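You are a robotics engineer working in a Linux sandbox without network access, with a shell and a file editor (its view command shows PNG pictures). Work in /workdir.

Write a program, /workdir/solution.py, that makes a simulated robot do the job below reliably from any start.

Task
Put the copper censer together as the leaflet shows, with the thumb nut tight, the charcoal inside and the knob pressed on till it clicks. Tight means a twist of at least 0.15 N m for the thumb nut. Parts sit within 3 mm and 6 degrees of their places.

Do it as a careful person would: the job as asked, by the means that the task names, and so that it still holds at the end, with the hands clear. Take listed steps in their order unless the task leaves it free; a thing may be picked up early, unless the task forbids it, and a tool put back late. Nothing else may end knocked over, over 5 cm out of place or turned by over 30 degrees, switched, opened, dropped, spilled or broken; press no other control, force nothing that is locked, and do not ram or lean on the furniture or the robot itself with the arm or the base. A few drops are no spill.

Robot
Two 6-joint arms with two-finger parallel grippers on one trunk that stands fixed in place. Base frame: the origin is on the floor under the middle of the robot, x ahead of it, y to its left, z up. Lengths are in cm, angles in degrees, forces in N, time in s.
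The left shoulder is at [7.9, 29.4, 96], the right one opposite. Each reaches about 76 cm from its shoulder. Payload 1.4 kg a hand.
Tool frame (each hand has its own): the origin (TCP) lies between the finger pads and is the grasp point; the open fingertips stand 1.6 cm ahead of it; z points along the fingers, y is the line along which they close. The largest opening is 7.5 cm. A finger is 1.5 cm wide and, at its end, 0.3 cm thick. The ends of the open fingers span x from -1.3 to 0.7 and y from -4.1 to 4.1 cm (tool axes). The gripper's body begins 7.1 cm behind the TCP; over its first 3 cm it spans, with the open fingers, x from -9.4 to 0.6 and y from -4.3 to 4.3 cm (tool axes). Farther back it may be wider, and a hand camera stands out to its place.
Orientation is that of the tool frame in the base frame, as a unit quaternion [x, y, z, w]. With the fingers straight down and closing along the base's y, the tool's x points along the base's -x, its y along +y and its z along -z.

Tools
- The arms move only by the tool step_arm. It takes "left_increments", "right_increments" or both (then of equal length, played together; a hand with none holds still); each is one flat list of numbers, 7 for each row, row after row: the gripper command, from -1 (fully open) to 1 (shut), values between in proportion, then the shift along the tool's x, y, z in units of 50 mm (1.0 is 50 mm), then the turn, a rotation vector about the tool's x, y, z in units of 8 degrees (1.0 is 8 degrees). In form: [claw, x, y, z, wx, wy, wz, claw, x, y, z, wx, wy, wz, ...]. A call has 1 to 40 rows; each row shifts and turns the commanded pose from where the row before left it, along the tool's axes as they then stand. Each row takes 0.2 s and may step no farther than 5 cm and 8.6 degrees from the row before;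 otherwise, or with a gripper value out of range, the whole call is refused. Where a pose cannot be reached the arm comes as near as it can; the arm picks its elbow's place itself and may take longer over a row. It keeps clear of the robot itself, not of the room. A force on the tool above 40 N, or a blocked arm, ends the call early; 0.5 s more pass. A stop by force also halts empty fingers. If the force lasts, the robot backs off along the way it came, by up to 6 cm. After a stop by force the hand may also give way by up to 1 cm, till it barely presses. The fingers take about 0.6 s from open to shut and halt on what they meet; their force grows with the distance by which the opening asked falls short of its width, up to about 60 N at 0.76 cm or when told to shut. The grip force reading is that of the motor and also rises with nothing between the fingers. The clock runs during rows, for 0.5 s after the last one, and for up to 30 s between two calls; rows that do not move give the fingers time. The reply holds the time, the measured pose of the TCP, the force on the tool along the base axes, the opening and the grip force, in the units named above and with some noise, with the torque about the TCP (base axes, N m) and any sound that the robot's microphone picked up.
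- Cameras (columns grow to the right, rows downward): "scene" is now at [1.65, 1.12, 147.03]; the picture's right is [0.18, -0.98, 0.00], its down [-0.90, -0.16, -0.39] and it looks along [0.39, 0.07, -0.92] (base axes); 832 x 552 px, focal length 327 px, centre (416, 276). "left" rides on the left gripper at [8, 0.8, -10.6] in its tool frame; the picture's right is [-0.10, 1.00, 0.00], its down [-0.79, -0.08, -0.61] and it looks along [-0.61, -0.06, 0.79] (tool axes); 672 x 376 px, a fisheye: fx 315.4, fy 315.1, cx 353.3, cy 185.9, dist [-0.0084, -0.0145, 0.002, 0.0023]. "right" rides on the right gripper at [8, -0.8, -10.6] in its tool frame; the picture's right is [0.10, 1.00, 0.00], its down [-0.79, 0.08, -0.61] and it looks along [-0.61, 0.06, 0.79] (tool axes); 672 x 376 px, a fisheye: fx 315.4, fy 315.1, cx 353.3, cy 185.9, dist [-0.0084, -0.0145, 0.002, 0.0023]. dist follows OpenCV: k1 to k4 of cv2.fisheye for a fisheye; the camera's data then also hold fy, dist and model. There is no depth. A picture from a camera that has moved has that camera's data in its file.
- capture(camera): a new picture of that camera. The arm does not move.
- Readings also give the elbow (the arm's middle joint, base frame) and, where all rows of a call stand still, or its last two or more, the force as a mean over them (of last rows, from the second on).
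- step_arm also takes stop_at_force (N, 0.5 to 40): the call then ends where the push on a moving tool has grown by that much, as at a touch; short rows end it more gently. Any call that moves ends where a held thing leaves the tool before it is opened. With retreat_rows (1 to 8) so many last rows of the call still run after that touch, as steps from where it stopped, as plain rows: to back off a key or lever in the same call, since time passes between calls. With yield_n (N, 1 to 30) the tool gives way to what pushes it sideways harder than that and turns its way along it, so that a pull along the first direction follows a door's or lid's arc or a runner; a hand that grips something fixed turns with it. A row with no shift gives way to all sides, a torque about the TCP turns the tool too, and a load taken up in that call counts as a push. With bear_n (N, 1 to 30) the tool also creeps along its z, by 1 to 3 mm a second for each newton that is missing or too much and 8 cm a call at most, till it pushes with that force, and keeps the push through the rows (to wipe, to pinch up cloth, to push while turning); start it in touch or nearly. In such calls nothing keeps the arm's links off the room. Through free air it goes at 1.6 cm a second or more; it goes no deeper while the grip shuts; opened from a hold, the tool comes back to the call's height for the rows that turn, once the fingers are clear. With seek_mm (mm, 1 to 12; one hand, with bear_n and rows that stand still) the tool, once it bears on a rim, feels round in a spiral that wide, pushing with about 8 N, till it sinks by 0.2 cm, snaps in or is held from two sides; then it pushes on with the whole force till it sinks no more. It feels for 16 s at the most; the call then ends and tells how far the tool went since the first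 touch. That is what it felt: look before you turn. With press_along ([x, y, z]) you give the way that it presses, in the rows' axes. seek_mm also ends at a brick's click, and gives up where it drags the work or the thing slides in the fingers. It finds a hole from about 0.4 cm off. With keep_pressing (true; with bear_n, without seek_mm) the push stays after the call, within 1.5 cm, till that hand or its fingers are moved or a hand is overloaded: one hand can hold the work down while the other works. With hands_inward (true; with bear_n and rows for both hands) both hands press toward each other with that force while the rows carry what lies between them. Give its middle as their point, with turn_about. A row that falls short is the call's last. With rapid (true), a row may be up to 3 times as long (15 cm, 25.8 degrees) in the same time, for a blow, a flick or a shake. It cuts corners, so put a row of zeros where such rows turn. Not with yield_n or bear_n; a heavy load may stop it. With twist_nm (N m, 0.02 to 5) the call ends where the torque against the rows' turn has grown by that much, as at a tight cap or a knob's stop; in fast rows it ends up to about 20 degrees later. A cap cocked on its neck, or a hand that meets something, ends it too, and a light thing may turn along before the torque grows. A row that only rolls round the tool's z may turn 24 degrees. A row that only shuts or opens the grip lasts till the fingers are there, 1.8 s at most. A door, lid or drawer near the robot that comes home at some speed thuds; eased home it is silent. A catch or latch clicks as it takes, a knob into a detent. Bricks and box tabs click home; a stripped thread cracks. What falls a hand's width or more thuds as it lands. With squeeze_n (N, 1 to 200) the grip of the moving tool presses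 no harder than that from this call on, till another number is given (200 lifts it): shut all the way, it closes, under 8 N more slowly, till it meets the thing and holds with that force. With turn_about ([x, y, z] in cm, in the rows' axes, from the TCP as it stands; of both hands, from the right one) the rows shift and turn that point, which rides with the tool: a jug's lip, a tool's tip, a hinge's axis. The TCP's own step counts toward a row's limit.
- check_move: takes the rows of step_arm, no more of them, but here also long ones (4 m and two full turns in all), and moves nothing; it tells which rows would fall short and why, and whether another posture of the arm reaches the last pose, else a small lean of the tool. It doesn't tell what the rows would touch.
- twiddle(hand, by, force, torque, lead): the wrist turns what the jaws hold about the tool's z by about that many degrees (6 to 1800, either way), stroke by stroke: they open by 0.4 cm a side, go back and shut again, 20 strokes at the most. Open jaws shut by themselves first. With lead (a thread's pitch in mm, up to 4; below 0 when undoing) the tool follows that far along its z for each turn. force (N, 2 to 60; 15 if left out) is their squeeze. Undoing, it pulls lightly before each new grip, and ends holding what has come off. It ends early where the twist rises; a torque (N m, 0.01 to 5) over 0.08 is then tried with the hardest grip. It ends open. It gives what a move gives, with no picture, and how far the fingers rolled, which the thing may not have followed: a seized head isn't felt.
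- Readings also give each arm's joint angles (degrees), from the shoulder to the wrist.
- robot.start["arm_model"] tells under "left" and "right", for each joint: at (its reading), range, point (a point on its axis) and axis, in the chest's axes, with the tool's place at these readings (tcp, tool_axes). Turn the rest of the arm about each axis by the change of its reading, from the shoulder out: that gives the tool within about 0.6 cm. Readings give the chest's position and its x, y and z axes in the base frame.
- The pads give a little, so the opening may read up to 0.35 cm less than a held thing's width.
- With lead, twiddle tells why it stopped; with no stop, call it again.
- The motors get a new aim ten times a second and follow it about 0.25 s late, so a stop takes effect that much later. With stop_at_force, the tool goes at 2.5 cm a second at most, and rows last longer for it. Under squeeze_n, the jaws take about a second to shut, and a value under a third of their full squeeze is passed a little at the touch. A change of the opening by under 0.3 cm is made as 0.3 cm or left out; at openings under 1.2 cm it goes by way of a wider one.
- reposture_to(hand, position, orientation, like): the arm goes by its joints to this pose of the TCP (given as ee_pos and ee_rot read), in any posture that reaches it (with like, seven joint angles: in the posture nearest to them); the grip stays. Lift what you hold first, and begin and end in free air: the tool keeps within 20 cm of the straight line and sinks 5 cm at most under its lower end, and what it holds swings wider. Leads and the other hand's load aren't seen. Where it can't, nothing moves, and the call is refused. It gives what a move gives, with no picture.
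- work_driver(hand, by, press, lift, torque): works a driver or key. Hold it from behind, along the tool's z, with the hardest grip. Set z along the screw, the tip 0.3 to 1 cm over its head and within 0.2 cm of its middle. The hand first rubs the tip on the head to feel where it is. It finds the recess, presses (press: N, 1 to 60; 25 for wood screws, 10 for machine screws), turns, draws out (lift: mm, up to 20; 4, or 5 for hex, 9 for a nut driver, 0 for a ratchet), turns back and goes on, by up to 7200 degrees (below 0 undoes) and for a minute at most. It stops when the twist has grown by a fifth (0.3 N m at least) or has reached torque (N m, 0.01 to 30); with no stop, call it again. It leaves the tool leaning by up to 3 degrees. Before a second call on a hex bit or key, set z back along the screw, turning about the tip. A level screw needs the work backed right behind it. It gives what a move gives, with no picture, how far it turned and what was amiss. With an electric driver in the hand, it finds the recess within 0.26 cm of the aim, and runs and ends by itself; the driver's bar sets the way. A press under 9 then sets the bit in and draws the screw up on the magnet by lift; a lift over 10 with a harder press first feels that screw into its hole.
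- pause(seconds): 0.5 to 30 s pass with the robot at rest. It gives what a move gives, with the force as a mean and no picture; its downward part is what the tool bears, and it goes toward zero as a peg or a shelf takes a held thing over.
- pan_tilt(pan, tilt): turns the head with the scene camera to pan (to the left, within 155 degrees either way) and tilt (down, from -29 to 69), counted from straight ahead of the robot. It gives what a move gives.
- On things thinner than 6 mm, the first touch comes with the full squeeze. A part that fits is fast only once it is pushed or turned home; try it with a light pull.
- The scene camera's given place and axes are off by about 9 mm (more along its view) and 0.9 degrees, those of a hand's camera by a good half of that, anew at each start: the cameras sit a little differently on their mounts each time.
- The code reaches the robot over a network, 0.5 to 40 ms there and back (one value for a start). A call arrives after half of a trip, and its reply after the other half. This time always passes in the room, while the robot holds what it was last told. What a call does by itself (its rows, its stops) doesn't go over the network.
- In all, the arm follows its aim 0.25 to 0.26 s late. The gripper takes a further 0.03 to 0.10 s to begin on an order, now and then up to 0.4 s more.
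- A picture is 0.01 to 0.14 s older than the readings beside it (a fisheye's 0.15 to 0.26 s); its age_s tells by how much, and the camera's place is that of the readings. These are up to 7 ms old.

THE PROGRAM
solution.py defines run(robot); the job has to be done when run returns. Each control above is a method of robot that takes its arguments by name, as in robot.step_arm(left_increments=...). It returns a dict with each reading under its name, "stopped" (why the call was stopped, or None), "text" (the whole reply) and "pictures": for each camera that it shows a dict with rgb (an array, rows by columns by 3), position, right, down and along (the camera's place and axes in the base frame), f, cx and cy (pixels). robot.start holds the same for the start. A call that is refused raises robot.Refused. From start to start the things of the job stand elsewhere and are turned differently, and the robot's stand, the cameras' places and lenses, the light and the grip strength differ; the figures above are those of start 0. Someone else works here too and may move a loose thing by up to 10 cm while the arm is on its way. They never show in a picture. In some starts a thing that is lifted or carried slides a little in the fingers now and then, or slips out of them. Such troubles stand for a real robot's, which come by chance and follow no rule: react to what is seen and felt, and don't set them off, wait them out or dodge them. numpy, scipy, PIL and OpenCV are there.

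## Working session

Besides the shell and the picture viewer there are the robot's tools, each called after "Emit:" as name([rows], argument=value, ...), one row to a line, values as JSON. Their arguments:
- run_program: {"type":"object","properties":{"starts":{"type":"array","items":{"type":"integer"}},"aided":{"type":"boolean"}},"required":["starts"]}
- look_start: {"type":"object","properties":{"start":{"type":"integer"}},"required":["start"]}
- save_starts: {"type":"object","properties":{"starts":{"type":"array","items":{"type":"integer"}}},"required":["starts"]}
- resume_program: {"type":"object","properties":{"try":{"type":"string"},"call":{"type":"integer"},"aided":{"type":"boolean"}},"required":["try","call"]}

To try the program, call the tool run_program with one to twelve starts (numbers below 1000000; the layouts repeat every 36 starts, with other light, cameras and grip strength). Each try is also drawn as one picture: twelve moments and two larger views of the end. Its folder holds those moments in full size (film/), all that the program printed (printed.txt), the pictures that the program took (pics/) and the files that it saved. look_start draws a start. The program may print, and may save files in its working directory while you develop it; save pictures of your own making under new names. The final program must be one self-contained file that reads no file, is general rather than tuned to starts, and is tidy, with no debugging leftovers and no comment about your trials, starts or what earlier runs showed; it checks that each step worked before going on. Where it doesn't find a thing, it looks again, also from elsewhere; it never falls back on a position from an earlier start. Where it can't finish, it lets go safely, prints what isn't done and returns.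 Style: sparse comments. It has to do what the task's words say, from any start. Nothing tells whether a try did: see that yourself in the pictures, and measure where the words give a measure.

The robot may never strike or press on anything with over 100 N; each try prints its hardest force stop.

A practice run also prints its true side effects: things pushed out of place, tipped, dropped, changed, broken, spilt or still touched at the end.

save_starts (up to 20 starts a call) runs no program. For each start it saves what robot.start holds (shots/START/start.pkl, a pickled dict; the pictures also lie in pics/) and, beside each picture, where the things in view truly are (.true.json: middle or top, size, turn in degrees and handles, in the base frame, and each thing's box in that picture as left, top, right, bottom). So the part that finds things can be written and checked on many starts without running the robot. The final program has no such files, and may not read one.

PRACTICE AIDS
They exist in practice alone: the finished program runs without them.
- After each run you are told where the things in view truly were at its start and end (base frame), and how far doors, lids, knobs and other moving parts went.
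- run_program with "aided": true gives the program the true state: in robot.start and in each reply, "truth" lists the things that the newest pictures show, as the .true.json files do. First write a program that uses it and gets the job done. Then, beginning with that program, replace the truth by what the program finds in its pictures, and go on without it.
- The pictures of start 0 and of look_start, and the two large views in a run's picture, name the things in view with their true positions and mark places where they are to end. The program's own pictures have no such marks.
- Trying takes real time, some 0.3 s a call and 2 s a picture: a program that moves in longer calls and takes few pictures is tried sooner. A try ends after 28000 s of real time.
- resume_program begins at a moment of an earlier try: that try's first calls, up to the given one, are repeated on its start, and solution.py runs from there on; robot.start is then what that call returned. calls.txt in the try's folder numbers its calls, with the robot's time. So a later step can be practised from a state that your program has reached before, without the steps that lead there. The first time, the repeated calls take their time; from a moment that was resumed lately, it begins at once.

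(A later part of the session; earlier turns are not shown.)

```bash
cd /workdir; sed -n 1000,1480p solution.py
```

```text
        return seen

    def fit_view(self, arm, cam, p, found, held):
        """Least squares for the hand's pose (six numbers) and each found group's place on the table (two each)."""
        n = 6 + 2 * len(found)
        prior = np.diag(np.r_[np.zeros(6), np.repeat([group[0].doubt ** -2 for group, _, _ in found], 2)])
        prior[:6, :6] = np.linalg.inv(arm.doubt)

        def rows(i, X, G):
            J = np.zeros((len(G), n))
            J[:, :6], J[:, 6 + 2 * i:8 + 2 * i] = -np.c_[G, np.cross(X - p, G)], G[:, :2]
            return J

        H, g = prior.copy(), np.zeros(n)
        for i, (_, middle, shift) in enumerate(found):
            G = Body(None, middle, middle + shift - cam.at).axes().T * [[1], [1], [0.08]]
            G *= cam.f[0] / np.linalg.norm(middle - cam.at) / 1.5
            J = rows(i, middle, G)
            H, g = H + J.T @ J, g + J.T @ G @ shift
        x, at, R, shares = np.linalg.solve(H, g), cam.at, cam.R, []
        for reach in (6, 4, 3, 2, 2, 0):
            cam.at, cam.R = p + x[:3] + turn(x[3:6]) @ (at - p), turn(x[3:6]) @ R
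            if not reach:
                break
            bodies = {part: Body(part.shape, part.at, part.up) for part in self.standing()}
            for i, (group, _, _) in enumerate(found):
                for part in group:
                    bodies[part].at[:2] += x[6 + 2 * i:8 + 2 * i]
            front = [body.moved(turn(x[3:6]), p + x[:3] - turn(x[3:6]) @ p) for body in held]
            H, g, shares = prior.copy(), -prior @ x, []
            for i, (group, _, _) in enumerate(found):
                fits = []
                for part in group:
                    others = [body for other, body in bodies.items() if other is not part] + front
                    X, G, offset, weight, share = evidence(cam, bodies[part], others, reach)
                    J = rows(i, X, G)
                    H, g = H + J.T @ (J * weight[:, None]), g + J.T @ (weight * offset)
                    clash = not part.fitted and any(within(bodies[part], bodies[other]) for other in self.others(part))
                    fits.append((share * (not clash), len(X) + 1e-6))
                shares.append(np.average(*np.array(fits).T[:1], weights=np.array(fits)[:, 1]))
            x = x + np.linalg.solve(H, g)
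        if min(shares, default=1) < 0.3:
            cam.at, cam.R = at, R
            return self.fit_view(arm, cam, p, [f for f, s in zip(found, shares) if s > min(shares)], held)
        arm.correct(x[:3], x[3:6])
        arm.doubt = np.linalg.inv(H)[:6, :6]
        for i, (group, _, _) in enumerate(found):
            for part in group:
                part.at[:2] += x[6 + 2 * i:8 + 2 * i]
                part.doubt = 0.5
        return [part for group, _, _ in found for part in group]

    def check_hold(self, arm, cam, p, R):
        """Fit the held part in the fingers. After the first look, only a clearly better fit counts as a slide."""
        body, others = arm.hold.moved(R, p), self.standing()
        if body.shape.mark and body.at[2] < TABLE + SEATS[arm.load.name] + 3.5 and \
                np.linalg.norm((body.at - self.parts['foot'].at)[:2]) < 5:
            return
        points = max((~match(cam, body, others, 2)[4]).sum(), 15)

        def score(fit):
            return on_edges(*match(cam, fit, others, 2)[2:]) / points

        best, near = body, fit_body(cam, body, others, 0.1, 1.5)[0]
        if score(near) > max(score(body) + 0.25 * arm.hold_seen, 0.35):
            best = near
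        if score(near) < 0.7:
            pad, (across, closing, _) = p + R @ PAD, R.T
            starts = [body.moved(np.eye(3), search(cam, [body], 1.2, others, (0.95, 1.0, 1.05))[1])]
            pivots = map(turn, 0.15 * np.array([across, -across, closing, -closing]))
            starts += [body.moved(Q, pad - Q @ pad) for Q in pivots]
            slid = max((fit_body(cam, start, others, 0.6, 8, (10, 7, 5, 3, 2, 2))[0] for start in starts), key=score)
            if score(slid) > max(score(near) + 0.15, 0.55) and np.linalg.norm(slid.middle() - body.middle()) < 1.6:
                best = slid
        arm.hold, arm.hold_seen = best.moved(R.T, -R.T @ p), True


Grip = namedtuple('Grip', 'height opening squeeze width weight lean most_lean release')
GRIPS = {'foot': Grip(5.2, 3.5, 60, 0.55, 8, 15, 45, 0.6),
         'stem': Grip(3.3, 5.0, 60, 2.7, 0.2, 15, 28, 0.6),
         'dish': Grip(0.9, 7.5, 40, 5.55, 0.5, 15, 28, 0.6),
         'bowl': Grip(4.0, 2.6, 60, 0.45, 1.5, 15, 28, 0.6),
         'nut': Grip(1.1, 4.8, 50, 2.6, 0.5, 10, 18, 0.7),
         'pan': Grip(2.6, 7.2, 20, 4.9, 0.8, 15, 28, 0.45),
         'disc': Grip(1.3, 5.4, 10, 3.2, 0.1, 15, 22, 0.4),
         'lid': Grip(4.9, 4.0, 50, 1.6, 1.5, 15, 28, 0.6),
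         'knob': Grip(1.3, 4.6, 60, 2.35, 0.1, 10, 20, 0.6)}
BOSS = Grip(0.3, 5.6, 60, 3.25, 1.5, 15, 28, 0.6)
PAD, TIP, FAR_TIP = np.array([[0.0, 0.0, 1.0], [0.7, 0.0, 1.6], [-0.2, 0.0, 1.6]])
RIM, RIM_SLOPE, NUT_REACH = 4.5, 11, 49.5

# Balls (x, y, z, radius; tool axes) that enclose a finger and the rest of the hand.
FINGER_BALLS = np.array([[0.3, 0.15, 1.3, 0.35], [0.2, 0.25, 0.2, 0.5], [-1.0, 0.25, 0.0, 0.45], [0.0, 0.5, -1.5, 0.8],
                         [-2.3, 0.5, -1.5, 0.7], [-0.4, 0.9, -3.5, 1.2], [-4.0, 0.9, -3.5, 1.1], [-0.8, 1.4, -6.0, 1.6],
                         [-4.0, 1.4, -6.0, 1.6], [-6.5, 1.4, -6.0, 1.5]])
BODY_BALLS = np.array([[x, y, -8.7, 1.7] for x in (-1.0, -4.4, -7.8) for y in (-2.8, 0, 2.8)]
                      + [[8.8, 0, -11.6, 3.2], [4.0, 0, -11.5, 2.0], [-4.3, 0, -13.5, 4.0], [-4.3, 0, -20, 4.5]])


def grip_of(name, side):
    """The bowl is pinched by its rim, on the left or right side; upside down, it is taken by the boss under it."""
    return BOSS if name == 'bowl' and not side else GRIPS[name]


def grasp_pose(name, at, yaw, lean, side):
    """The tool's pose to hold a part that stands at `at`."""
    R = attitude(yaw, lean, -RIM_SLOPE * side)
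    return at + UP * grip_of(name, side).height + side * RIM * attitude(yaw, 0)[:, 1] - R @ PAD, R


def taking_pose(part, yaw, lean, side):
    """The same for a part as it lies, with the angles in its own axes and the fingertips clear of the table."""
    p, R = (part.axes() @ v for v in grasp_pose(part.name, np.zeros(3), yaw, lean, side))
    tip = part.at[2] + p[2] + min(TIP @ R[2], FAR_TIP @ R[2]) - abs(R[2, 1]) * grip_of(part.name, side).opening / 2
    return part.at + p + UP * max(TABLE + 0.1 - tip, 0), R


def least_lean(arm, p):
    """How far the tool has to lean for the arm to reach these points with ease."""
    lean = np.radians(np.arange(0, 61))
    out = np.linalg.norm(p[..., :2] - arm.base, axis=-1)[..., None] + 4.3 * np.cos(lean) - 24.1 * np.sin(lean) - 2
    up = p[..., 2:] + 24.1 * np.cos(lean) + 4.3 * np.sin(lean) - 96
    return (np.hypot(out, up) > 48.6).sum(-1)


def hand_balls(width, hold=None):
    finger = FINGER_BALLS + [0, width / 2, 0, 0]
    balls = [finger, finger * [1, -1, 1, 1], BODY_BALLS]
    if hold is not None:
        circle = ring(12) @ hold.axes().T * hold.shape.radius
        circles = [hold.at + circle / 2, hold.at + circle] + [hold.point(hold.shape.height) + circle] * hold.shape.solid
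        balls += [np.c_[points, np.full(12, 0.1)] for points in circles]
    return np.vstack(balls)


def posts(bodies):
    """Upright cylinders (x, y, radius, top) that enclose the bodies."""
    out = []
    for body in bodies:
        x, y, z = body.middle()
        radius = body.shape.radius + body.spare + np.linalg.norm((body.at - [x, y, z])[:2]) / 2
        out += [[x, y, radius, body.top()]] if body.shape.solid else \
            [[x, y, radius, body.at[2] + SEATS['stem']], [x, y, 0.3 + body.spare, body.top()]]
    return np.array(out).reshape(-1, 4)


def room(p, R, balls, bodies, leaflet):
    """The hand's least gap to the bodies, the leaflet, the robot's shelf and the table, for one or many poses."""
    c = p[..., None, :] + balls[:, :3] @ np.swapaxes(R, -1, -2)
    gaps = [np.where((c[..., 1] > leaflet[1]) & (c[..., 1] < leaflet[2]),
                     0.92 * (leaflet[0] - c[..., 0]) + 0.39 * (c[..., 2] - TABLE), 99),
            np.hypot(np.maximum(c[..., 0] - 16, 0), np.maximum(np.abs(c[..., 2] - 87) - 4, 0)),
            np.where(balls[:, 2] < -7, c[..., 2] - TABLE + np.sign(balls[:, 0]), 99)]
    for x, y, radius, top in posts(bodies):
        aside, above = np.hypot(c[..., 0] - x, c[..., 1] - y) - radius, c[..., 2] - top
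        gaps.append(np.where((aside > 0) & (above > 0), np.hypot(aside, above), np.maximum(aside, above)))
    return (np.min(gaps, 0) - balls[:, 3]).min(-1)


Route = namedtuple('Route', 'cost arm lean side yaw end_yaw end tilt', defaults=[0])
EXTRA_MOVE, HOPELESS = 25, 1000


class Planner(Bench):
    """Chooses the arm, the grasp and the places on the table."""

    def best_yaw(self, arm, name, at, leans, side, bodies, rise):
        """The cheapest clear heading for holding a part at `at` and up to `rise` above: (cost, yaw), or None."""
        if least_lean(arm, grasp_pose(name, at + UP * rise, arm.heading(at), leans[0], side)[0]) > max(*leans, 0) + 2:
            return None
        options, balls = [], hand_balls(grip_of(name, side).opening)
        for twist in (0, 12, -12, 25, -25, 40, -40, 60, -60, 85, -85)[7 * (min(leans) < -10):]:
            poses = [grasp_pose(name, at, arm.heading(at) + twist, lean, side) for lean in leans]
            gap = min(room(p + UP * [[0], [5]], R, balls, bodies, self.bounds[2]).min() for p, R in poses)
            if gap > 0.3:
                options.append((0.3 * abs(twist) + 20 * max(1.5 - gap, 0), twist, poses))
            if gap > 1.5 and min(leans) >= 0:
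                break
        for cost, twist, poses in sorted(options, key=lambda option: option[0]):
            if all(arm.reaches(p, R, rise) for p, R in poses):
                return cost, arm.heading(at) + twist
        return None

    def route(self, part, start, end, bodies):
        """The best way for one hand to take a part from `start` to `end`, on the table or on the censer; or None."""
        grip, best, on_censer = GRIPS[part.name], None, end[2] > TABLE + 1
        most = grip.most_lean + self.leeway if on_censer else 47 + self.leeway // 2
        rise = max(ROD - SEATS[part.name], 0) + 1.5 if on_censer else 2.0
        reach = NUT_REACH + self.leeway / 10 if part.name == 'nut' and on_censer else np.inf
        arms = [arm for arm in self.arms if np.linalg.norm(end[:2] - arm.base) <= reach]
        for lean in [*range(grip.lean, most, 4), most]:
            cost = lean + 0.08 * max(lean - 23, 0) ** 2
            for arm in arms:
                for side in (1, -1) if part.name == 'bowl' else (0,):
                    if best and best.cost < cost:
                        return best
                    first = self.best_yaw(arm, part.name, start, [lean], side, bodies, 2.0)
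                    last = first and self.best_yaw(arm, part.name, end, [lean], side,
                                                   [body for body in bodies if not (on_censer and body.fitted)], rise)
                    if last and (not best or cost + first[0] + 2 * last[0] < best.cost):
                        best = Route(cost + first[0] + 2 * last[0], arm, lean, side, first[1], last[1], end)
        return best

    def spots(self, part, bodies):
        """Places on the table for a part, and their gaps to each of the bodies."""
        front, (low, high), leaflet = self.bounds
        radius = part.shape.radius
        xs, ys = np.arange(max(front + radius + 1.5, 30), 64, 1.0), np.arange(low + radius, high - radius, 1.0)
        spots = np.stack(np.meshgrid(xs, ys, [TABLE]), -1).reshape(-1, 3)
        spots = spots[spots[:, 0] + radius + 3 < leaflet[0]]
        needs = [radius + body.shape.radius + body.spare * (not body.fitted) for body in bodies]
        gaps = [np.linalg.norm((spots - body.at)[:, :2], axis=1) - need for body, need in zip(bodies, needs)]
        return spots, np.array(gaps).reshape(len(bodies), len(spots))

    def free_place(self, arm, part, leans, side):
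        """The roomiest place where the hand can hold the part at each of these leans, with its heading; or None."""
        others, raised = self.others(part), RIM * (grip_of(part.name, side) is BOSS)
        spots, gaps = self.spots(part, others)
        cost = 3 * np.maximum(least_lean(arm, spots + UP * 9) - max(min(leans), 0), 0) - np.minimum(gaps.min(0), 9)
        cost += 0.1 * np.abs(np.linalg.norm(spots[:, :2] - arm.base, axis=1) - 41)
        cost += 0.05 * np.linalg.norm(spots - part.at, axis=1)
        cost[gaps.min(0) < 1.5] = np.inf
        for _ in range(40):
            if np.isinf(cost.min(initial=np.inf)):
                break
            spot = spots[cost.argmin()]
            way = self.best_yaw(arm, part.name, spot + UP * raised, leans, side, others, 2.0)
            if way:
                return spot, way[1]
            cost[np.linalg.norm(spots - spot, axis=1) < 2.5] = np.inf
        return None

    def staging(self, part, site, now, then):
        """A route to a place from where one hand can take the part on to the censer, costed with that; or None."""
        grip, seat, best = GRIPS[part.name], site + UP * SEATS[part.name], None
        spots, gaps = self.spots(part, now + then)
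        leans, taking, giving = (np.array([least_lean(arm, at + UP * (grip.height + 4)) for arm in self.arms])
                                 for at in (spots, part.at[None], seat[None]))
        onward, gap = np.maximum(leans, giving).min(0), gaps.min(0)
        cost = np.maximum(np.maximum(leans, taking).min(0), grip.lean) + np.maximum(onward, grip.lean)
        cost = cost + 4 * np.maximum(6 - gap, 0) + 2 * np.maximum(16 - np.linalg.norm(spots - site, axis=1), 0)
        cost += 0.1 * np.linalg.norm(spots - part.at, axis=1)
        cost[(gap < 1.8) | (onward > grip.most_lean + self.leeway)] = np.inf
        for _ in range(15):
            if cost.min(initial=np.inf) > (best.cost - EXTRA_MOVE - 8 if best else HOPELESS):
                break
            k = cost.argmin()
            last = self.route(part, spots[k], seat, then)
            first = last and self.route(part, part.at, spots[k], now)
            total = first and first.cost + last.cost + 4 * max(6 - gap[k], 0) + EXTRA_MOVE
            if first and (not best or total < best.cost):
                best = first._replace(cost=total)
            cost[np.linalg.norm(spots - spots[k], axis=1) < 3] = np.inf
        return best

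    def next_move(self, part, site, bodies):
        """The route straight to the censer, or to a better place first; None if there is neither."""
        direct = self.route(part, part.at, site + UP * SEATS[part.name], bodies)
        if direct and direct.cost < 75:
            return direct
        return min(filter(None, [direct, self.staging(part, site, bodies, bodies)]), key=lambda r: r.cost, default=None)

    def unblocking_move(self, part, site):
        """A loose part that keeps this one from the censer, with the route that takes it away; or None."""
        for other in sorted(self.others(part), key=lambda other: np.linalg.norm(other.at - part.at)):
            rest = [body for body in self.others(part) if body is not other]
            route = not other.fitted and self.next_move(part, site, rest)
            if route:
                kept_clear = [Part(part.name, np.r_[at[:2], TABLE], spare=3) for at in (part.at, route.end)]
                away = self.staging(other, site, self.others(other), self.others(other) + kept_clear)
                if away:
                    return other, away
        return None

    def at_turn(self, part, site):
        """What will stand on the table when it is this part's turn; the censer with room to spare."""
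        earlier = list(SEATS)[:list(SEATS).index(part.name)]
        stack = [Part(name, site + UP * SEATS[name], fitted=True, spare=1.2) for name in earlier]
        return stack + [other for other in self.others(part) if other.name not in earlier]

    def clearing_moves(self, site):
        """The moves that bring the foot to the site and leave no part barred by the growing censer, with their cost."""
        foot, cost, moves = self.parts['foot'], 0, []
        before = {part: part.at for part in self.standing()}
        loose = [part for part in self.standing() if not part.fitted]
        barring = [part for part in loose
                   if np.linalg.norm(part.at - site) < foot.shape.radius + part.shape.radius + 1.2]
        for part in barring + [foot] + [part for part in loose if part not in barring]:
            then = self.at_turn(part, site)
            if part is foot:
                if np.linalg.norm(site - foot.at) < 1:
                    continue
                route = self.route(foot, foot.at, site, self.others(foot))
                cost += EXTRA_MOVE
            else:
                route = part not in barring and self.next_move(part, site, then)
                if route:
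                    cost += route.cost
                    continue
                route = self.staging(part, site, self.others(part), then)
            cost += route.cost if route else HOPELESS * (1 + (part is foot or part in barring))
            if route:
                moves.append((part, route))
                part.at = route.end
        for part, at in before.items():
            part.at = at
        return cost, moves

    def choose_site(self):
        """Where to build: the likeliest places are each thought through to the end of the job."""
        foot = self.parts['foot']
        spots, gaps = self.spots(foot, self.others(foot))
        spots, gaps = np.vstack([foot.at, spots]), np.c_[np.full(len(gaps), 9), gaps]
        far = np.array([np.linalg.norm(spots[:, :2] - arm.base, axis=1) for arm in self.arms])
        strain = 4 * np.maximum(36 - far.min(0), 0) + 5 * np.maximum(far.min(0) - 44, 0)
        strain[far.min(0) > NUT_REACH - 1.5] += HOPELESS
        crowding = (40 * (gaps < 1.2) + 1.5 * np.clip(4 - gaps, 0, 3)).sum(0)
        promise = strain + 2 * np.clip(far.max(0) - 46, 0, 20) + crowding
        promise[0] = strain[0] - 100
        best = (np.inf, foot.at)
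        for _ in range(14):
            k = promise.argmin()
            best = min(best, (strain[k] + self.clearing_moves(spots[k])[0], spots[k]), key=lambda b: b[0])
            promise[np.linalg.norm(spots - spots[k], axis=1) < 3] = np.inf
        return best[1]


def require(missing):
    if missing:
        raise Trouble('cannot find the ' + ', the '.join(NAMES[part.name] for part in missing))


class Handler(Planner):
    """Takes parts up and puts them down."""

    def find(self, cam, groups):
        """Search a picture for lost groups of parts; gives those that it does not show."""
        for group in groups:
            base = group[0]
            fallen = self.bounds is not None and base.name in LIES
            poses = lies(base) if fallen else [(0, 0)]
            ways = [group] if base.fitted else [[resting(base.shape, base.at, *pose)] for pose in poses]
            _, at, way = max(((*find_on_table(cam, way, self.standing()), way) for way in ways), key=lambda f: f[0])
            if at is not None:
                shift = at - way[0].at
                for part, body in zip(group, way):
                    part.at, part.up, part.doubt = body.at + shift, body.up, 2.0 if self.bounds is None else 1.0
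                    part.lost, part.missed, part.fallen = False, False, fallen
        return [group for group in groups if group[0].lost]

    def survey(self):
        """Park both arms and find the parts in the scene picture; the hands look for what that does not show.

        Gives the parts that are not to be found."""
        for arm in self.arms:
            self.park(arm)
        cam = self.scene()
        for group in self.groups():
            score = search(cam, group, 1.2, [part for part in self.standing() if part not in group])[0]
            for part in group:
                part.lost = group[0].missed or (score is not None and score < 0.4)
        lost = [part for part in self.parts.values() if part.lost and all(arm.load is not part for arm in self.arms)]
        groups = self.find(cam, grouped(lost))
        if groups:
            groups = self.find(self.scene(50), groups)
        if self.bounds is None and self.standing():
            self.bounds = find_bounds(cam, self.standing())
        for aside in (14, 30, 0) if self.bounds else ():
            for arm in self.arms:
                if groups and not arm.load:
                    self.overlook(arm, aside)
                    groups = self.find(arm.view, groups)
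        return [group[0] for group in groups]

    def overlook(self, arm, aside):
        """Look over the table with a hand's camera."""
        middle = np.array([self.bounds[0] + 15, np.mean(self.bounds[1]), TABLE])
        top = max(part.top() for part in self.parts.values())
        p = np.array([min(middle[0] - 8, 40), middle[1] * 0.5 + arm.side * aside, max(TABLE + 19, top + 8)])
        self.travel(arm, p, attitude(arm.heading(middle), 16))
        self.look(arm)

    def get_bearings(self):
        """Find the parts, then look with each hand's camera, which also shows how far the scene camera is off."""
        require(self.survey())
        sighted = {part: part.at.copy() for part in self.standing() if part.doubt > 1}
        for arm in self.arms:
            self.overlook(arm, 9)
        shift = np.median([part.at - at for part, at in sighted.items()] or [np.zeros(3)], 0)
        front, span, leaflet = self.bounds
        self.bounds = (front + shift[0], np.add(span, shift[1]), np.add(leaflet, shift[[0, 1, 1]]))
        self.scene_shift = self.scene_shift + shift

    def park(self, arm):
        p = np.array([20.0, arm.side * 50, 100])
        if np.linalg.norm(arm.p - p) > 5:
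            if self.bounds is None:
                arm.follow(arm.sweep(arm.ik(p, attitude(arm.heading(p), 15))))
            else:
                self.travel(arm, p, attitude(arm.heading(p), 15), 4.0)

    def within_reach(self, arm, p, R):
        """The pose, leaning further out where the arm would not reach it otherwise."""
        out, across, _ = attitude(arm.heading(p), 0).T * [[-1], [1], [1]]
        more = max(least_lean(arm, p) - np.degrees(np.arcsin(R[:, 2] @ out)), 0)
        if arm.ik(p, R, arm.q, spare=1) is not None:
            return p, R
        for extra in np.arange(more, more + 25, 4):
            if arm.ik(p, turn(-np.radians(extra) * across) @ R, spare=1) is not None:
                return p, turn(-np.radians(extra) * across) @ R
        return p, R

    def travel(self, arm, p, R, step=2.5):
        """Go to a pose by the lowest way that is clear."""
        for other in self.arms:
            if other is not arm and np.linalg.norm(p[:2] - [20, arm.side * 50]) > 5:
                self.park(other)
        balls = hand_balls(max(arm.width, FULL_OPEN * (1 - arm.claw) / 2), arm.hold)
        (p, R), best = self.within_reach(arm, p, R), None
        for z in np.arange(min(arm.p[2], p[2]), max(TABLE + 33, p[2] + 1), 2.0):
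            start, end = (np.r_[at[:2], max(z, at[2])] for at in (arm.p, p))
            rise = arm.way(*self.within_reach(arm, start, arm.R), 2.0) if start[2] > arm.p[2] + 0.1 else [arm.q]
            over = arm.ik(*self.within_reach(arm, end, R))
            if rise is None or over is None:
                continue
            across = arm.sweep(over, step, rise[-1])
            sink = arm.way(p, R, 1.5, over) if end[2] > p[2] + 0.1 else []
            if sink is None:
                continue
            ps, Rs = (np.array(v) for v in zip(*map(arm.fk, arm.sweep(over, 1.0, rise[-1]))))
            gaps = np.minimum(room(ps, Rs, balls, self.standing(), self.bounds[2]),
                              (ps[:, 2:] + Rs[:, 2] @ balls[:, :3].T - balls[:, 3]).min(1) - TABLE)
            margin = np.min(gaps - np.clip(0.6 + 0.3 * np.linalg.norm(ps - p, axis=1), 0, 2.5))
            if not best or margin > best[0]:
                best = (margin, rise + across + sink)
            if margin > 0:
                break
        if not best or best[0] < -2.5:
            raise Trouble(f'the {arm.name} arm has no clear way to {np.round(p)}')
        arm.follow(best[1])

    def rise(self, arm, z):
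        p, R = self.within_reach(arm, np.r_[arm.p[:2], z], arm.R)
        for _ in range(5):
            arm.go(p, R, step=1.0)
            if arm.p[2] > z - 0.7:
                break

    def sight(self, arm, part, ignored=None):
        if part not in self.look(arm, part, ignored):
            next(group for group in self.groups() if part in group)[0].missed = True
            raise Trouble(f'the {NAMES[part.name]} is not where it was')
        if not part.fitted:
            self.check_table()

    def check_table(self):
        for part in self.standing():
            if part.missed:
                raise Trouble(f'the {NAMES[part.name]} is not where it was')

    def grasp(self, part, route):
        arm, grip = route.arm, grip_of(part.name, route.side)

        def pose(above):
            p, R = taking_pose(part, route.yaw, route.lean, route.side)
            return p + above * unit(UP - R[2, 1] * R[:, 1]), R

        p, R = pose(0)
        clear = part.top() - (p + R @ PAD)[2] + 0.8
        arm.claw = 1 - 2 * (grip.width + 1.2 if part.at[2] > TABLE + 5 else grip.opening) / FULL_OPEN
        self.travel(arm, *pose(clear + 3.5))
        self.sight(arm, part)
        for _ in range(4):
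            if not part.fallen and arm.ik(*pose(0), spare=2.3) is None:
                route = route._replace(lean=route.lean + 1.5)
        arm.go(*self.within_reach(arm, *pose(clear + 0.5 + max(abs(R[2, 0]) - 0.45, 0) * 3)), step=0.9)
        self.sight(arm, part)
        arm.go(*pose(0.1), step=0.7)
        self.sight(arm, part)
        p, R = pose(0)
        if np.linalg.norm((arm.p - p)[:2]) > 0.7:
```

```bash
cd /workdir; sed -n 1480,1800p solution.py
```

```text
        if np.linalg.norm((arm.p - p)[:2]) > 0.7:
            arm.go(p, R, step=0.5)
        arm.place(PAD, p + R @ PAD, 0.15, 0.22)
        if np.linalg.norm(arm.spot(PAD) - p - R @ PAD) > 0.75:
            raise Trouble(f'the fingers do not get round the {NAMES[part.name]}')
        arm.grip(0, grip.squeeze, 6)
        if abs(arm.width - grip.width) > 0.3:
            raise Trouble(f'the fingers missed the {NAMES[part.name]}')
        part.lost, part.fitted = True, part.name == 'foot'
        arm.load, arm.hold, arm.route = part, part.moved(arm.R.T, -arm.R.T @ arm.p), route
        arm.hold_seen = False
        arm.bear(grip.weight)
        if not route.side:
            arm.hold.at[1] -= arm.hold.point(grip.height)[1]

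    def pick(self, part, route):
        arm = route.arm
        self.grasp(part, route)
        self.rise(arm, arm.p[2] + 2.0)
        meant = arm.hold.middle()
        self.look(arm)
        if np.linalg.norm(arm.hold.middle() - meant) > 1.1:
            raise Trouble(f'the {NAMES[part.name]} is badly held')

    def holding_pose(self, arm, at, yaw):
        """The tool's pose that has the held part at `at`: upright, or tipped as its route says."""
        Q = tipping(yaw, arm.route.tilt)
        R = Q @ attitude(yaw, arm.route.lean, -RIM_SLOPE * arm.route.side)
        askew = np.cross(R @ arm.hold.up, Q @ UP)
        R = turn(askew / max(np.linalg.norm(askew) / 0.06, 1) if arm.route.tilt else askew) @ R
        return at - R @ arm.hold.at, R

    def let_go(self, arm, gap):
        """Let the support take the weight, then open by `gap` on either side."""
        part = arm.load
        arm.bear(0)
        arm.press(PAD, 0)
        part.at[:2], part.doubt, part.lost = arm.held().at[:2], 0.5, False
        arm.load = arm.hold = None
        arm.grip(min(arm.width + 2 * gap, FULL_OPEN), rows=4)

    def withdraw(self, arm, part):
        """Rise from a part; at first by the shoulder alone, so that the fingers do not stray sideways."""
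        top = max(other.top() for other in self.standing()
                  if np.linalg.norm((other.at - part.at)[:2]) < 1)
        arm.dip(PAD, min(arm.spot(PAD)[2] + 1.6, part.top() + 1.0))
        self.rise(arm, max(top + 3.2, arm.p[2] + 1.0))

    def lower(self, arm, at, yaw, step=0.6, pushes=4):
        """Lower the held part till it rests at `at`; gives how far it stays above that."""
        arm.go(*self.holding_pose(arm, at - UP * 0.15, yaw), step=step, free=False)
        for _ in range(pushes):
            if arm.held().at[2] < at[2] + 0.05:
                break
            arm.push(-0.4 * UP)
        return arm.held().at[2] - at[2]

    def shift_part(self, part, route):
        self.pick(part, route)
        self.put_down(route.arm, route.end, route.end_yaw)

    def put_down(self, arm, spot, yaw):
        part = arm.load
        goal = resting(part.shape, spot, yaw, arm.route.tilt)
        self.travel(arm, *self.holding_pose(arm, goal.at + UP * 2.0, yaw))
        self.look(arm)
        self.lower(arm, goal.at, yaw)
        self.look(arm)
        part.at, part.up, part.fallen = goal.at, goal.up, part.fallen or arm.route.tilt != 0
        self.let_go(arm, 0.6)
        self.withdraw(arm, part)
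        if not part.fallen:
            self.sight(arm, part)

    def put_aside(self, arm):
        place = self.free_place(arm, arm.load, [arm.route.lean + arm.route.tilt], arm.route.side)
        if not place:
            raise Trouble(f'there is no room for the {NAMES[arm.load.name]}')
        self.put_down(arm, *place)


# The range of the hand's lean near the table; the tilts at which a part can be put down, with cost and tolerance.
LEANS = (-38, 46)
STAGES = {0: (0, 15), 90: (100, 6), 180: (200, 6)}
BOSS_STAGES = {98: (100, 9), 180: (200, 6)}


def best_stage(lean, stages):
    """For a grasp at this lean to a part's axis: the cost and the tilt of the best way to put the part down."""
    options = [(np.inf, 0)]
    for rest, (cost, tolerance) in stages.items():
        for off in range(-tolerance, tolerance + 1, 3):
            options += [(cost + 25 * (off / tolerance) ** 2 + 0.01 * (lean + tilt - 4) ** 2, tilt)
                        for tilt in (off + rest, off - rest) if LEANS[0] <= lean + tilt <= LEANS[1]]
    return min(options)


def fit_lies(cam, part, others):
    """Fit each way in which the part can rest to a picture; gives scores and bodies, the best first."""
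    fits = []
    for yaw, tilt in lies(part):
        body = resting(part.shape, part.middle(), yaw, tilt)
        score, shift = search(cam, [body], 3.5, others, (0.93, 1.0, 1.07))
        if score and score > 0.25:
            body = resting(part.shape, on_level(cam, body.middle() + shift, body.middle()[2]), yaw, tilt)
            seen, share = fit_body(cam, body, others, (0.5, 0.5, 0.3), (1, 1, 15), (12, 10, 8, 6, 4, 3, 2, 2))
            score = share * (1 + 0.3 * inner_edges(cam, seen) + 0.03 * seen.up[:2] @ part.up[:2])
            place = on_level(cam, seen.middle(), body.middle()[2])
            fits.append((score, resting(part.shape, place, seen.heading(), tilt)))
    return sorted(fits, key=lambda fit: -fit[0])


class Righter(Handler):
    """Stands fallen parts up again. The hand leans too little for more than a quarter turn at a time."""

    def lies_seen(self, arm, part):
        self.look(arm, ignored=part)
        fits = fit_lies(arm.view, part, self.others(part))
        return fits

    def inspect(self, part):
        """Look from near by how a fallen part lies."""
        arm = min(self.arms, key=lambda arm: np.linalg.norm(part.at[:2] - arm.base)
                  - 15 * (np.linalg.norm(arm.p - part.at) < 12))
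        twists = np.roll([0, 25, -25], self.retries // 2)
        ways = [attitude(arm.heading(part.at) + twist, 16) for twist in twists]
        back, over = max(part.shape.radius - 3, 0), np.r_[part.middle()[:2], part.top()]
        poses = [self.within_reach(arm, over + UP * up + back * R[:, 0], R) for up in (5, 8, 12, 18) for R in ways]
        clear = [pose for pose in poses if room(*pose, hand_balls(FULL_OPEN), self.standing(), self.bounds[2]) > 1.5]
        arm.claw = -1.0
        self.travel(arm, *(clear or poses[::-1])[0])
        fits = self.lies_seen(arm, part)
        if not fits or fits[0][0] < 0.4:
            part.missed = True
            raise Trouble(f'the {NAMES[part.name]} is not where it was')
        part.at, part.up, part.doubt, part.missed = fits[0][1].at, fits[0][1].up, 0.5, False

    def turning_grasps(self, part, others):
        """The clear grasps of a tipped part, each with its cost and with the tilt at which it is to be put down."""
        holds, grasps = [(0, lean, STAGES) for lean in range(-178, 180, 4)], []
        if part.name == 'bowl':
            holds = [(0, lean, BOSS_STAGES) for _, lean, _ in holds if abs(lean) > 135]
            holds += [(side, lean, STAGES) for side in (1, -1) for lean in range(10, 41, 6)]
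        for side, lean, stages in holds:
            (cost, tilt), balls = best_stage(lean, stages), hand_balls(grip_of(part.name, side).opening)
            for yaw in range(0, 360, 15):
                p, R = taking_pose(part, yaw, lean, side)
                pitch, bank = np.degrees(np.arcsin(-R[2, :2].clip(-1, 1)))
                if R[2, 2] < -0.6 and LEANS[0] - 0.5 < pitch < LEANS[1] + 0.5 and abs(bank) < (40 if side else 16):
                    gap = room(p + UP * [[0], [5]], R, balls, others, self.bounds[2]).min()
                    if gap > 0.3:
                        strain = 0.01 * (pitch - 4) ** 2 + (0.02 if side else 0.1) * bank ** 2 + 20 * max(1.5 - gap, 0)
                        grasps.append((cost + strain, lean, side, yaw, tilt))
        return grasps

    def turning_route(self, part):
        """The move that brings a tipped part nearest to upright, or at least to where it can be turned; or None."""
        ways = [part]
        if part.name in REVERSIBLE:
            ways.append(Part(part.name, part.point(part.shape.height)))
            ways[1].up = -part.up
        grasps = [(*grasp, way.at, way.up) for way in ways for grasp in self.turning_grasps(way, self.others(part))]
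        grasps, places, now = sorted(grasps, key=lambda grasp: grasp[0]), {}, part.tilt()
        for thinking_ahead in (True, False):
            for cost, lean, side, yaw, tilt, part.at, part.up in grasps:
                leans = (lean + tilt,)
                if thinking_ahead and abs(tilt) > 45:
                    leans = (lean + tilt, 20 * np.sign(tilt)) if part.name == 'bowl' and abs(tilt) < 135 else LEANS
                elif not thinking_ahead and abs(tilt) > now - 45:
                    continue
                for arm in sorted(self.arms, key=lambda arm: np.linalg.norm(part.at[:2] - arm.base)):
                    if places.get((arm, leans, side), True) and arm.reaches(*taking_pose(part, yaw, lean, side), 4.0):
                        place = places[arm, leans, side] = self.free_place(arm, part, leans, side)
                        if place:
                            return Route(cost, arm, lean, side, yaw, place[1], place[0], tilt)
        return None

    def set_upright(self, part):
        for _ in range(6):
            self.inspect(part)
            if part.tilt() < 1:
                part.fallen = False
                return
            route = self.turning_route(part)
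            if not route:
                break
            self.shift_part(part, route)
        raise Trouble(f'the {NAMES[part.name]} has fallen over and cannot be stood up')


class Builder(Righter):
    """Puts the censer together."""

    def seat(self, name):
        return np.r_[self.parts['foot'].at[:2], TABLE + SEATS[name]]

    def make_room(self, site):
        """Bring the foot to the site, and move each part that the censer would bar."""
        for _ in range(8):
            moves = self.clearing_moves(site)[1]
            if not moves:
                break
            self.shift_part(*moves[0])
            if moves[0][0].name == 'foot':
                site = self.seat('foot')

    def place_foot(self):
        self.check_table()
        site = self.choose_site()
        self.make_room(site)
        if np.linalg.norm(site - self.seat('foot')) > 2:
            raise Trouble('the foot is not where both hands can work on it')

    def fetch(self, name):
        """Take a part up for the censer, if need be by way of a place on the table, or with more lean."""
        part, self.leeway = self.parts[name], 0
        self.check_table()
        self.make_room(self.seat('foot'))
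        for _ in range(8):
            route = self.next_move(part, self.seat('foot'), self.others(part))
            if route and route.end[2] > TABLE + 1:
                part.route = route
                self.pick(part, route)
                return
            move = (part, route) if route else self.leeway and self.unblocking_move(part, self.seat('foot'))
            if move:
                self.shift_part(*move)
            else:
                self.leeway = min(self.leeway + 5, 12)
        raise Trouble(f'there is no way to bring the {NAMES[name]} to the censer')

    def hover(self, arm, base, z, yaw):
        """Hold the part a little above the level z, over the axis of the part `base`."""
        top = max(part.top() for part in self.groups()[0])
        if np.linalg.norm((arm.held().at - base.at)[:2]) > 1.2 or arm.held().at[2] < z:
            self.travel(arm, *self.holding_pose(arm, np.r_[base.at[:2], max(z + 4.0, top + 2.0)], yaw))
            self.sight(arm, base)
        for _ in range(3):
            arm.go(*self.within_reach(arm, *self.holding_pose(arm, np.r_[base.at[:2], z + 1.5], yaw)), step=0.6)
            self.sight(arm, base)
            miss = arm.held().at - np.r_[base.at[:2], z + 1.5]
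            if abs(miss[2]) < 0.7 and np.linalg.norm(miss[:2]) < 0.7:
                break

    def touch_down(self, arm, base, z, offset):
        arm.nudge(arm.hold.at, np.r_[base.at[:2] + offset, z], 0.06, 4)
        arm.dip(arm.hold.at, z - 0.7)

    def back_off(self, arm, base, z, yaw):
        arm.dip(arm.hold.at, z + 1.2)
        self.sight(arm, base)
        p, R = self.within_reach(arm, *self.holding_pose(arm, np.r_[base.at[:2], z + 1.5], yaw))
        if np.linalg.norm(turn_of(R @ arm.R.T)) > np.radians(3):
            arm.go(p, R)
            self.sight(arm, base)

    def peck(self, arm, base, z, yaw, test):
        """Set the held part down at the level z, each time where it most likely goes in, till the test says so."""
        steps = np.arange(-20, 21) * 0.025
        grid = np.stack(np.meshgrid(steps, steps), -1)
        ways = attitude(arm.heading(base.at), 0)[:2, :2]
        odds = np.exp(-0.5 * ((grid @ ways / (0.2, 0.11)) ** 2).sum(-1))
        self.hover(arm, base, z, yaw)
        for _ in range(14):
            offset = grid.reshape(-1, 2)[cv2.GaussianBlur(odds, (0, 0), 3).argmax()]
            self.touch_down(arm, base, z, offset)
            tried = (arm.held().at - base.at)[:2]
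            if test(arm, base, z):
                return
            odds *= 1 - 0.85 * np.exp(-(np.linalg.norm(grid - tried, axis=-1) / 0.13) ** 4)
            self.back_off(arm, base, z, yaw)
        raise Trouble(f'the {NAMES[arm.load.name]} does not go on')

    def miss(self, arm, base, z):
        """Look how far the held part is from the level z on the axis of `base`: sideways and upward."""
        self.sight(arm, base)
        miss = arm.held().at - np.r_[base.at[:2], z]
        return np.linalg.norm(miss[:2]), miss[2]

    def sunk(self, arm, base, z):
        """Tell whether the held part has gone in below the level z; a stir helps it off a chamfer."""
        depth = DEPTHS.get(arm.load.name, 0.4)
        if arm.held().at[2] > z - 0.4:
            arm.stir(1.0, 1.8)
        if arm.held().at[2] > z - depth:
            return False
        aside, above = self.miss(arm, base, z)
        return above < -depth and aside < (0.6 if above < -0.4 else 0.25)

    def caught(self, arm, base, z):
        """Turn the nut on the rod's tip; a light pull then tells whether the thread has taken it."""
        arm.stir(1.0, 1.8)
        arm.follow(arm.orbit(arm.held().at, STROKE, arm.p, arm.R, -0.15), False)
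        return self.held_back(arm)

    def held_back(self, arm):
        level = arm.held().at[2]
        arm.dip(arm.hold.at, level + 1.0)
        return arm.held().at[2] < level + 0.55

    def offset_seen(self, arm, part):
        """How far a part on the censer is from its place and how much it tilts; None where the picture is unclear."""
        self.sight(arm, self.parts['foot'], part if part.shape.mark else None)
        part.at = self.seat(part.name)
        if part.shape.mark:
            contrast, seen = find_mark(arm.view, part, 1.0)
            if part.name == 'disc':
                contrast, seen = max((contrast, seen), find_propped(arm.view, self.parts['pan']), key=lambda f: f[0])
            clear = contrast > part.shape.mark.contrast
        else:
            seen, share = fit_body(arm.view, part, self.others(part), 0.3, 4, (10, 6, 4, 3, 2, 2))
            clear = share > 0.35
        return (seen.middle() - part.middle(), seen.tilt()) if clear else None

    def sits(self, arm, part, slack=0.0):
        """Look at a part on the censer, if need be also from lower down, and tell whether it is in its place."""
        part.at, views = self.seat(part.name), []
        for again in (False, True):
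            if again:
                p = np.r_[part.at[:2], max(part.top() + 4.5, arm.p[2])] + 3 * attitude(arm.yaw(), 0)[:, 0]
                arm.go(*self.within_reach(arm, p, attitude(arm.yaw(), max(arm.route.lean + 5, 28))))
```

```bash
cd /workdir; sed -n 1800,2080p solution.py
```

```text
                arm.go(*self.within_reach(arm, p, attitude(arm.yaw(), max(arm.route.lean + 5, 28))))
            view = self.offset_seen(arm, part)
            if view:
                views.append(view)
                shift, tilt = (np.mean(v, 0) for v in zip(*views))
                miss = max(np.linalg.norm(shift), np.linalg.norm((part.at + shift - self.support(part).at)[:2]))
                if part.name in THREADED or miss < SLACK[part.name] + slack and tilt < 4.5:
                    part.at = part.at + shift * bool(part.shape.mark)
                    return True
        if not views:
            part.fitted, part.lost = False, True
            raise Trouble(f'the {NAMES[part.name]} is not on the censer')
        part.at = part.at + shift
        return False

    def support(self, part):
        return self.parts[SUPPORTS.get(part.name, 'foot')]

    def leave(self, part):
        """Count a part as being on the censer; the nut is at the top of its thread."""
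        part.at, part.up = self.seat(part.name), UP
        part.fitted, part.lost, part.missed = True, False, False
        if part.name == 'nut':
            part.at[2] = TABLE + ROD - 0.22

    def release(self, arm):
        part = arm.load
        self.leave(part)
        self.let_go(arm, GRIPS[part.name].release)
        self.withdraw(arm, part)

    def resume(self, part):
        """Fetch a part; or, if it is on the censer already, bring the empty hand back over it."""
        if not part.fitted:
            self.fetch(part.name)
            return part.route
        route, arm = part.route, part.route.arm
        arm.claw, arm.route = 1 - 2 * GRIPS[part.name].opening / FULL_OPEN, route
        p, R = grasp_pose(part.name, part.at, route.end_yaw, route.lean, route.side)
        self.travel(arm, np.r_[p[:2], max(other.top() for other in self.groups()[0]) + 3.5], R)
        return route

    def fit(self, name, insert):
        """Fetch a part, put it on and let go; it is gripped anew for as long as it does not sit right."""
        part = self.parts[name]
        route = self.resume(part)
        for attempt in range(5):
            meant = None
            if route.arm.load:
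                insert(route.arm, route.end_yaw)
                meant = route.arm.held().at - self.seat(name)
                self.release(route.arm)
            if name == 'disc' and not self.sits(route.arm, self.parts['pan'], 0.05):
                self.fit('pan', insert)
                route, meant = self.resume(part), None
            if self.sits(route.arm, part, 0.015 * attempt):
                return
            if meant is not None:
                part.stray = np.clip(0.6 * (part.at - self.seat(name) - meant)[:2], -0.2, 0.2)
            self.pick(part, route._replace(yaw=route.end_yaw))
        raise Trouble(f'the {NAMES[name]} does not sit right')

    def thread(self, arm, yaw):
        name, foot = arm.load.name, self.parts['foot']
        self.peck(arm, foot, TABLE + ROD, yaw, self.sunk)
        arm.grip(0, GRIPS[name].squeeze / 4)
        self.lower(arm, self.seat(name), yaw)
        self.miss(arm, foot, TABLE + SEATS[name])

    def set_in(self, arm, yaw):
        """Bring the pan or the charcoal to just over its seat, with the fingertips clear of the pan's rim."""
        part, bowl = arm.load, self.parts['bowl']
        z, offset = TABLE + SEATS[part.name], np.zeros(2)
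        self.hover(arm, bowl, z, yaw)
        for attempt in range(12):
            goal = (self.support(part).at - bowl.at)[:2] / 2 - part.stray
            gap = max(0.25, PAN_RIM + 0.45 - arm.spot(TIP)[2] + arm.held().at[2])
            arm.nudge(arm.hold.at, np.r_[bowl.at[:2] + goal + offset, z + gap], 0.05, 4)
            arm.dip(arm.hold.at, z + gap, 2.5)
            self.sight(arm, bowl)
            miss = arm.held().middle()[:2] - bowl.at[:2] - goal
            above, clear = arm.held().at[2] - z - gap, arm.spot(TIP)[2] - z - PAN_RIM
            if clear > 0.2 and above < 0.35 and np.linalg.norm(miss) < 0.1 + 0.012 * attempt:
                return
            offset = np.clip(offset - 0.4 * miss, -0.3, 0.3)
            if above < 0.7:
                arm.dip(arm.hold.at, z + 1.2)
        raise Trouble(f'the {NAMES[part.name]} does not come to the middle')

    def cover(self, arm, yaw):
        self.peck(arm, self.parts['bowl'], self.parts['bowl'].top(), yaw, self.sunk)

    def clicked(self):
        return 'snap' in self.link.heard or 'click' in self.link.heard

    def press_home(self, arm):
        """Press the held knob ever harder till it clicks."""
        for force in (10, 16, 16, 22):
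            if not self.clicked():
                arm.press(arm.hold.at, force)
            if not self.clicked() and force == 16:
                arm.stir(0.6, 1.2)
        arm.press(arm.hold.at, 10)
        arm.press(arm.hold.at, 1)

    def fit_knob(self):
        """Put the knob on the lid's peg and press; till it clicks, it is gripped anew, which sets it straight."""
        knob, lid = self.parts['knob'], self.parts['lid']
        if knob.fitted and self.clicked():
            return
        route, self.link.heard = self.resume(knob), ''
        arm = route.arm
        if arm.load:
            self.peck(arm, lid, lid.top(), route.end_yaw, self.sunk)
        for _ in range(4):
            if not arm.load:
                self.sits(arm, knob)
                self.grasp(knob, route._replace(yaw=route.end_yaw))
            self.press_home(arm)
            self.release(arm)
            if self.clicked():
                return
        raise Trouble('the knob does not click')

    def start_nut(self):
        nut = self.parts['nut']
        if not nut.fitted:
            self.fetch('nut')
            self.peck(nut.route.arm, self.parts['foot'], TABLE + ROD, nut.route.end_yaw, self.caught)
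            self.let_go(nut.route.arm, GRIPS['nut'].release)
            self.leave(nut)

    def stroke(self, arm, angle, force, look):
        """Roll back, grip the nut and turn it by `angle`, pressing down with `force`; gives the twist at the end."""
        nut, grip = self.parts['nut'], GRIPS['nut']
        pose = grasp_pose('nut', nut.at - UP * 0.1, arm.yaw(), grip.lean, 0)
        arm.follow(arm.orbit(nut.at, STROKE - angle, *pose))
        if look:
            self.sight(arm, nut)
        arm.place(PAD, nut.at + UP * (grip.height - 0.1), 0.25, 0.25)
        arm.grip(0, grip.squeeze, 5)
        if abs(arm.width - grip.width) > 0.3:
            raise Trouble('the fingers missed the thumb nut')
        if force:
            arm.press(PAD, force)
        begun = arm.roll()
        arm.follow(arm.orbit(nut.at, STROKE, arm.p, arm.R, -0.12, 4 if force else 8), False, force)
        twist = self.link.state[arm.name + '_ft_torque'][2]
        nut.at[2] = max(nut.at[2] - PITCH * (arm.roll() - begun) / 360, TABLE + SEATS['nut'])
        arm.press(PAD, 0)
        arm.grip(TURNING_WIDTH, rows=3)
        return twist

    def holds_twist(self, arm, idle):
        """The foot would spin before the nut is tight, so these short strokes press it onto the table."""
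        good = 0
        for force in (12, 12, 18, 18):
            twist = self.stroke(arm, 55, force, True) - idle
            good += twist > TIGHT + 0.08
            if good == 2 or twist < 0.08:
                break
        return good == 2

    def tighten(self):
        nut, lean = self.parts['nut'], GRIPS['nut'].lean
        far = {arm: np.linalg.norm(nut.at[:2] - arm.base) for arm in self.arms}
        arm = min(self.arms, key=lambda arm: np.linalg.norm(arm.p - nut.at))
        if np.linalg.norm(arm.p - nut.at) < 4 and far[arm] > max(45, min(far.values()) + 1.5):
            self.withdraw(arm, nut)
        if np.linalg.norm(arm.p - nut.at) > 3:
            arm = min(far, key=far.get)
            arm.claw = 1 - 2 * TURNING_WIDTH / FULL_OPEN
            self.travel(arm, *grasp_pose('nut', nut.at + UP * 4, arm.heading(nut.at), lean, 0))
            self.sight(arm, nut)
            arm.go(*grasp_pose('nut', nut.at, arm.heading(nut.at), lean, 0), step=0.7)
        for stroke in range(22):
            near = nut.at[2] < TABLE + SEATS['nut'] + 0.2
            twist = self.stroke(arm, 2 * STROKE, 0, near or stroke % 2 == 0)
            idle = np.median(self.twists or [0.08])
            if not near:
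                self.twists.append(twist)
            if (twist > idle + 0.06 or nut.at[2] == TABLE + SEATS['nut']) and self.holds_twist(arm, idle):
                nut.at = self.seat('nut')
                self.withdraw(arm, nut)
                return
        raise Trouble('the thumb nut does not get tight')

    def engaged(self, arm):
        """Tell whether the held part is on the rod or has clicked, so that it must not be carried off."""
        name, (*aside, above) = arm.load.name, arm.held().at - self.seat('foot')
        if np.hypot(*aside) > 1:
            return False
        if name == 'nut':
            return above < ROD + 0.3 and self.held_back(arm)
        return self.clicked() if name == 'knob' else name in THREADED and above < ROD - 0.5

    def free_hands(self):
        for arm in self.arms:
            if not arm.load:
                arm.press(PAD, 0)
                arm.grip(np.clip(arm.width + 1.2, 2.5, FULL_OPEN), rows=4)
            elif self.engaged(arm):
                self.release(arm)

    def recover(self):
        """Free the hands, look for everything anew and stand up what has fallen."""
        self.free_hands()
        missing = self.survey()
        for part in missing:
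            if part.route and np.linalg.norm((part.at - self.seat('foot'))[:2]) < 4 and not self.parts['foot'].lost:
                self.leave(part)
        require([part for part in missing if part.lost])
        for arm in self.arms:
            if arm.load:
                arm.load.fallen = arm.load.name in LIES
                self.put_aside(arm)
        for part in self.standing():
            if part.fallen:
                self.set_upright(part)

    def persist(self, step, *arguments):
        for self.retries in range(ATTEMPTS):
            try:
                if self.retries:
                    self.recover()
                return step(*arguments)
            except Trouble as trouble:
                if self.retries == ATTEMPTS - 1:
                    raise

    def set_down(self, arm):
        """Put the held part on a free place; failing that, lower it where it is till it rests, and open."""
        try:
            if arm.load:
                self.put_aside(arm)
        except Trouble:
            if arm.load:
                arm.dip(PAD, TABLE)
                self.let_go(arm, 0.6)

    def stand_back(self, finished):
        """End with empty hands, clear of everything."""
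        moves = [] if finished else [(self.free_hands,)]
        moves += [(self.set_down, arm) for arm in self.arms] + [(self.park, arm) for arm in self.arms]
        for move, *arguments in moves:
            try:
                move(*arguments)
            except Trouble as trouble:
                print(f'While standing back: {trouble}.')

    def steps(self):
        return [('find the parts', self.get_bearings),
                ('stand the foot within reach', self.place_foot),
                ('put the stem on the rod', self.fit, 'stem', self.thread),
                ('put the ash dish on the rod', self.fit, 'dish', self.thread),
                ('put the bowl on the rod', self.fit, 'bowl', self.thread),
                ('start the thumb nut', self.start_nut),
                ('tighten the thumb nut', self.tighten),
                ('stand the fire pan in the bowl', self.fit, 'pan', self.set_in),
                ('lay the charcoal on the pan', self.fit, 'disc', self.set_in),
                ('put the lid on', self.fit, 'lid', self.cover),
                ('press the knob on', self.fit_knob)]


def run(robot):
    builder = Builder(robot)
    left = builder.steps()
    try:
        while left:
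            builder.persist(*left[0][1:])
            left.pop(0)
    except Trouble as trouble:
        print(f'Stopped: {trouble}.')
    builder.stand_back(finished=not left)
    print('Not done: ' + '; '.join(step[0] for step in left) + '.' if left else 'The censer is put together.')
```

```bash
cd /workdir; cat final.py; grep -n "dbg\|trouble" dev/task.py | head -60; grep -n "def lies_seen" -A6 dev/right.py; cat ov2.sh seg.sh
```

```text
import re, ast
order = 'head motion vision shapes seats sight fingers survey bench plan hands right task main'.split()
import os
s = ''.join(open(f'/workdir/dev/{n}.py').read() for n in order if os.path.exists(f'/workdir/dev/{n}.py'))
s = ''.join(l for l in s.splitlines(True) if not re.match(r'\s*(dbg|dbg_look|checkpoint|savelog)\(', l))
ast.parse(s); assert not re.search(r'dbg|TRUTH|tell\(|checkpoint', s)
open('/workdir/solution.py', 'w').write(s); print(len(s.splitlines()), 'lines; longest', max(map(len, s.splitlines())))
22:        dbg('site', site)
55:            dbg('   over', miss)
82:            dbg('   peck', offset @ ways, '->', tried @ ways, round(arm.held().at[2] - z, 2))
93:        dbg('   MISS', miss, tell(arm.load.name, base.name))
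101:            dbg('   stirred', arm.held().at - np.r_[base.at[:2], z])
116:        dbg('   pull', level - TABLE - ROD, arm.held().at[2] - level)
125:            dbg('   mark', contrast, seen.at - part.at)
131:            dbg('   share', share, seen.at - part.at)
143:            dbg('   SITS', part.name, view, tell(part.name, 'bowl' if SEATS[part.name] > 8 else 'foot'))
224:            dbg('   SET', offset, '->', miss, 'gap', round(gap, 2), round(above, 2), tell(part.name, 'bowl'), 'clear', round(clear, 2))
243:                dbg('   press', force, arm.held().at - self.seat('knob'))
265:                dbg('KNOB', tell('knob', 'lid'))
285:        dbg('   pad', arm.spot(PAD) - nut.at)
295:        dbg('   stroke', force, round(arm.roll() - begun), 'twist', twist, 'lag', (arm.aim - arm.q - arm.sag)[5].round(2), tell('nut', 'foot') if look else '')
331:                dbg('TIGHT', tell('nut', 'foot'))
374:            except Trouble as trouble:
375:                dbg('RETRY', trouble)
396:            except Trouble as trouble:
397:                print(f'While standing back: {trouble}.')
37:    def lies_seen(self, arm, part):
38-        self.look(arm, ignored=part)
39-        fits = fit_lies(arm.view, part, self.others(part))
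40-        dbg('   LIES', part.name, ' '.join(f'{s:.2f}:{b.tilt():.0f}/{b.heading():.0f}' for s, b in fits[:5]), TRUTH.get(part.name, {}).get('tilt'))
41-        return fits
42-
43-    def inspect(self, part):
#!/bin/bash
for d in runs/$1*; do echo "== $d"; grep -e STEP -e RETRY -e TROUBLE -e DONE -e '!' $d/dbg.txt | grep -v -e snap -e 'left the tool; the commanded pose is now the measured one {}' | awk '/STEP/{s=s" "$1; next} {print}END{print "steps at" s}' | cut -c1-130; done
#!/bin/bash
# seg.sh RUN from to [width]
awk -v a=$2 -v b=$3 '$1>=a && $1<=b' runs/$1/dbg.txt | grep -v -e ' nudge' -e ' dip ' -e ' search' -e '  at ' -e ' lift ' -e '   fit' -e 'still' -e CHECKP | sed -e 's/shift.*held/held/' -e 's/ shift \[.*//' -e 's/np.float64//g' -e 's/; the commanded pose.*//' | cut -c1-${4:-190}
```

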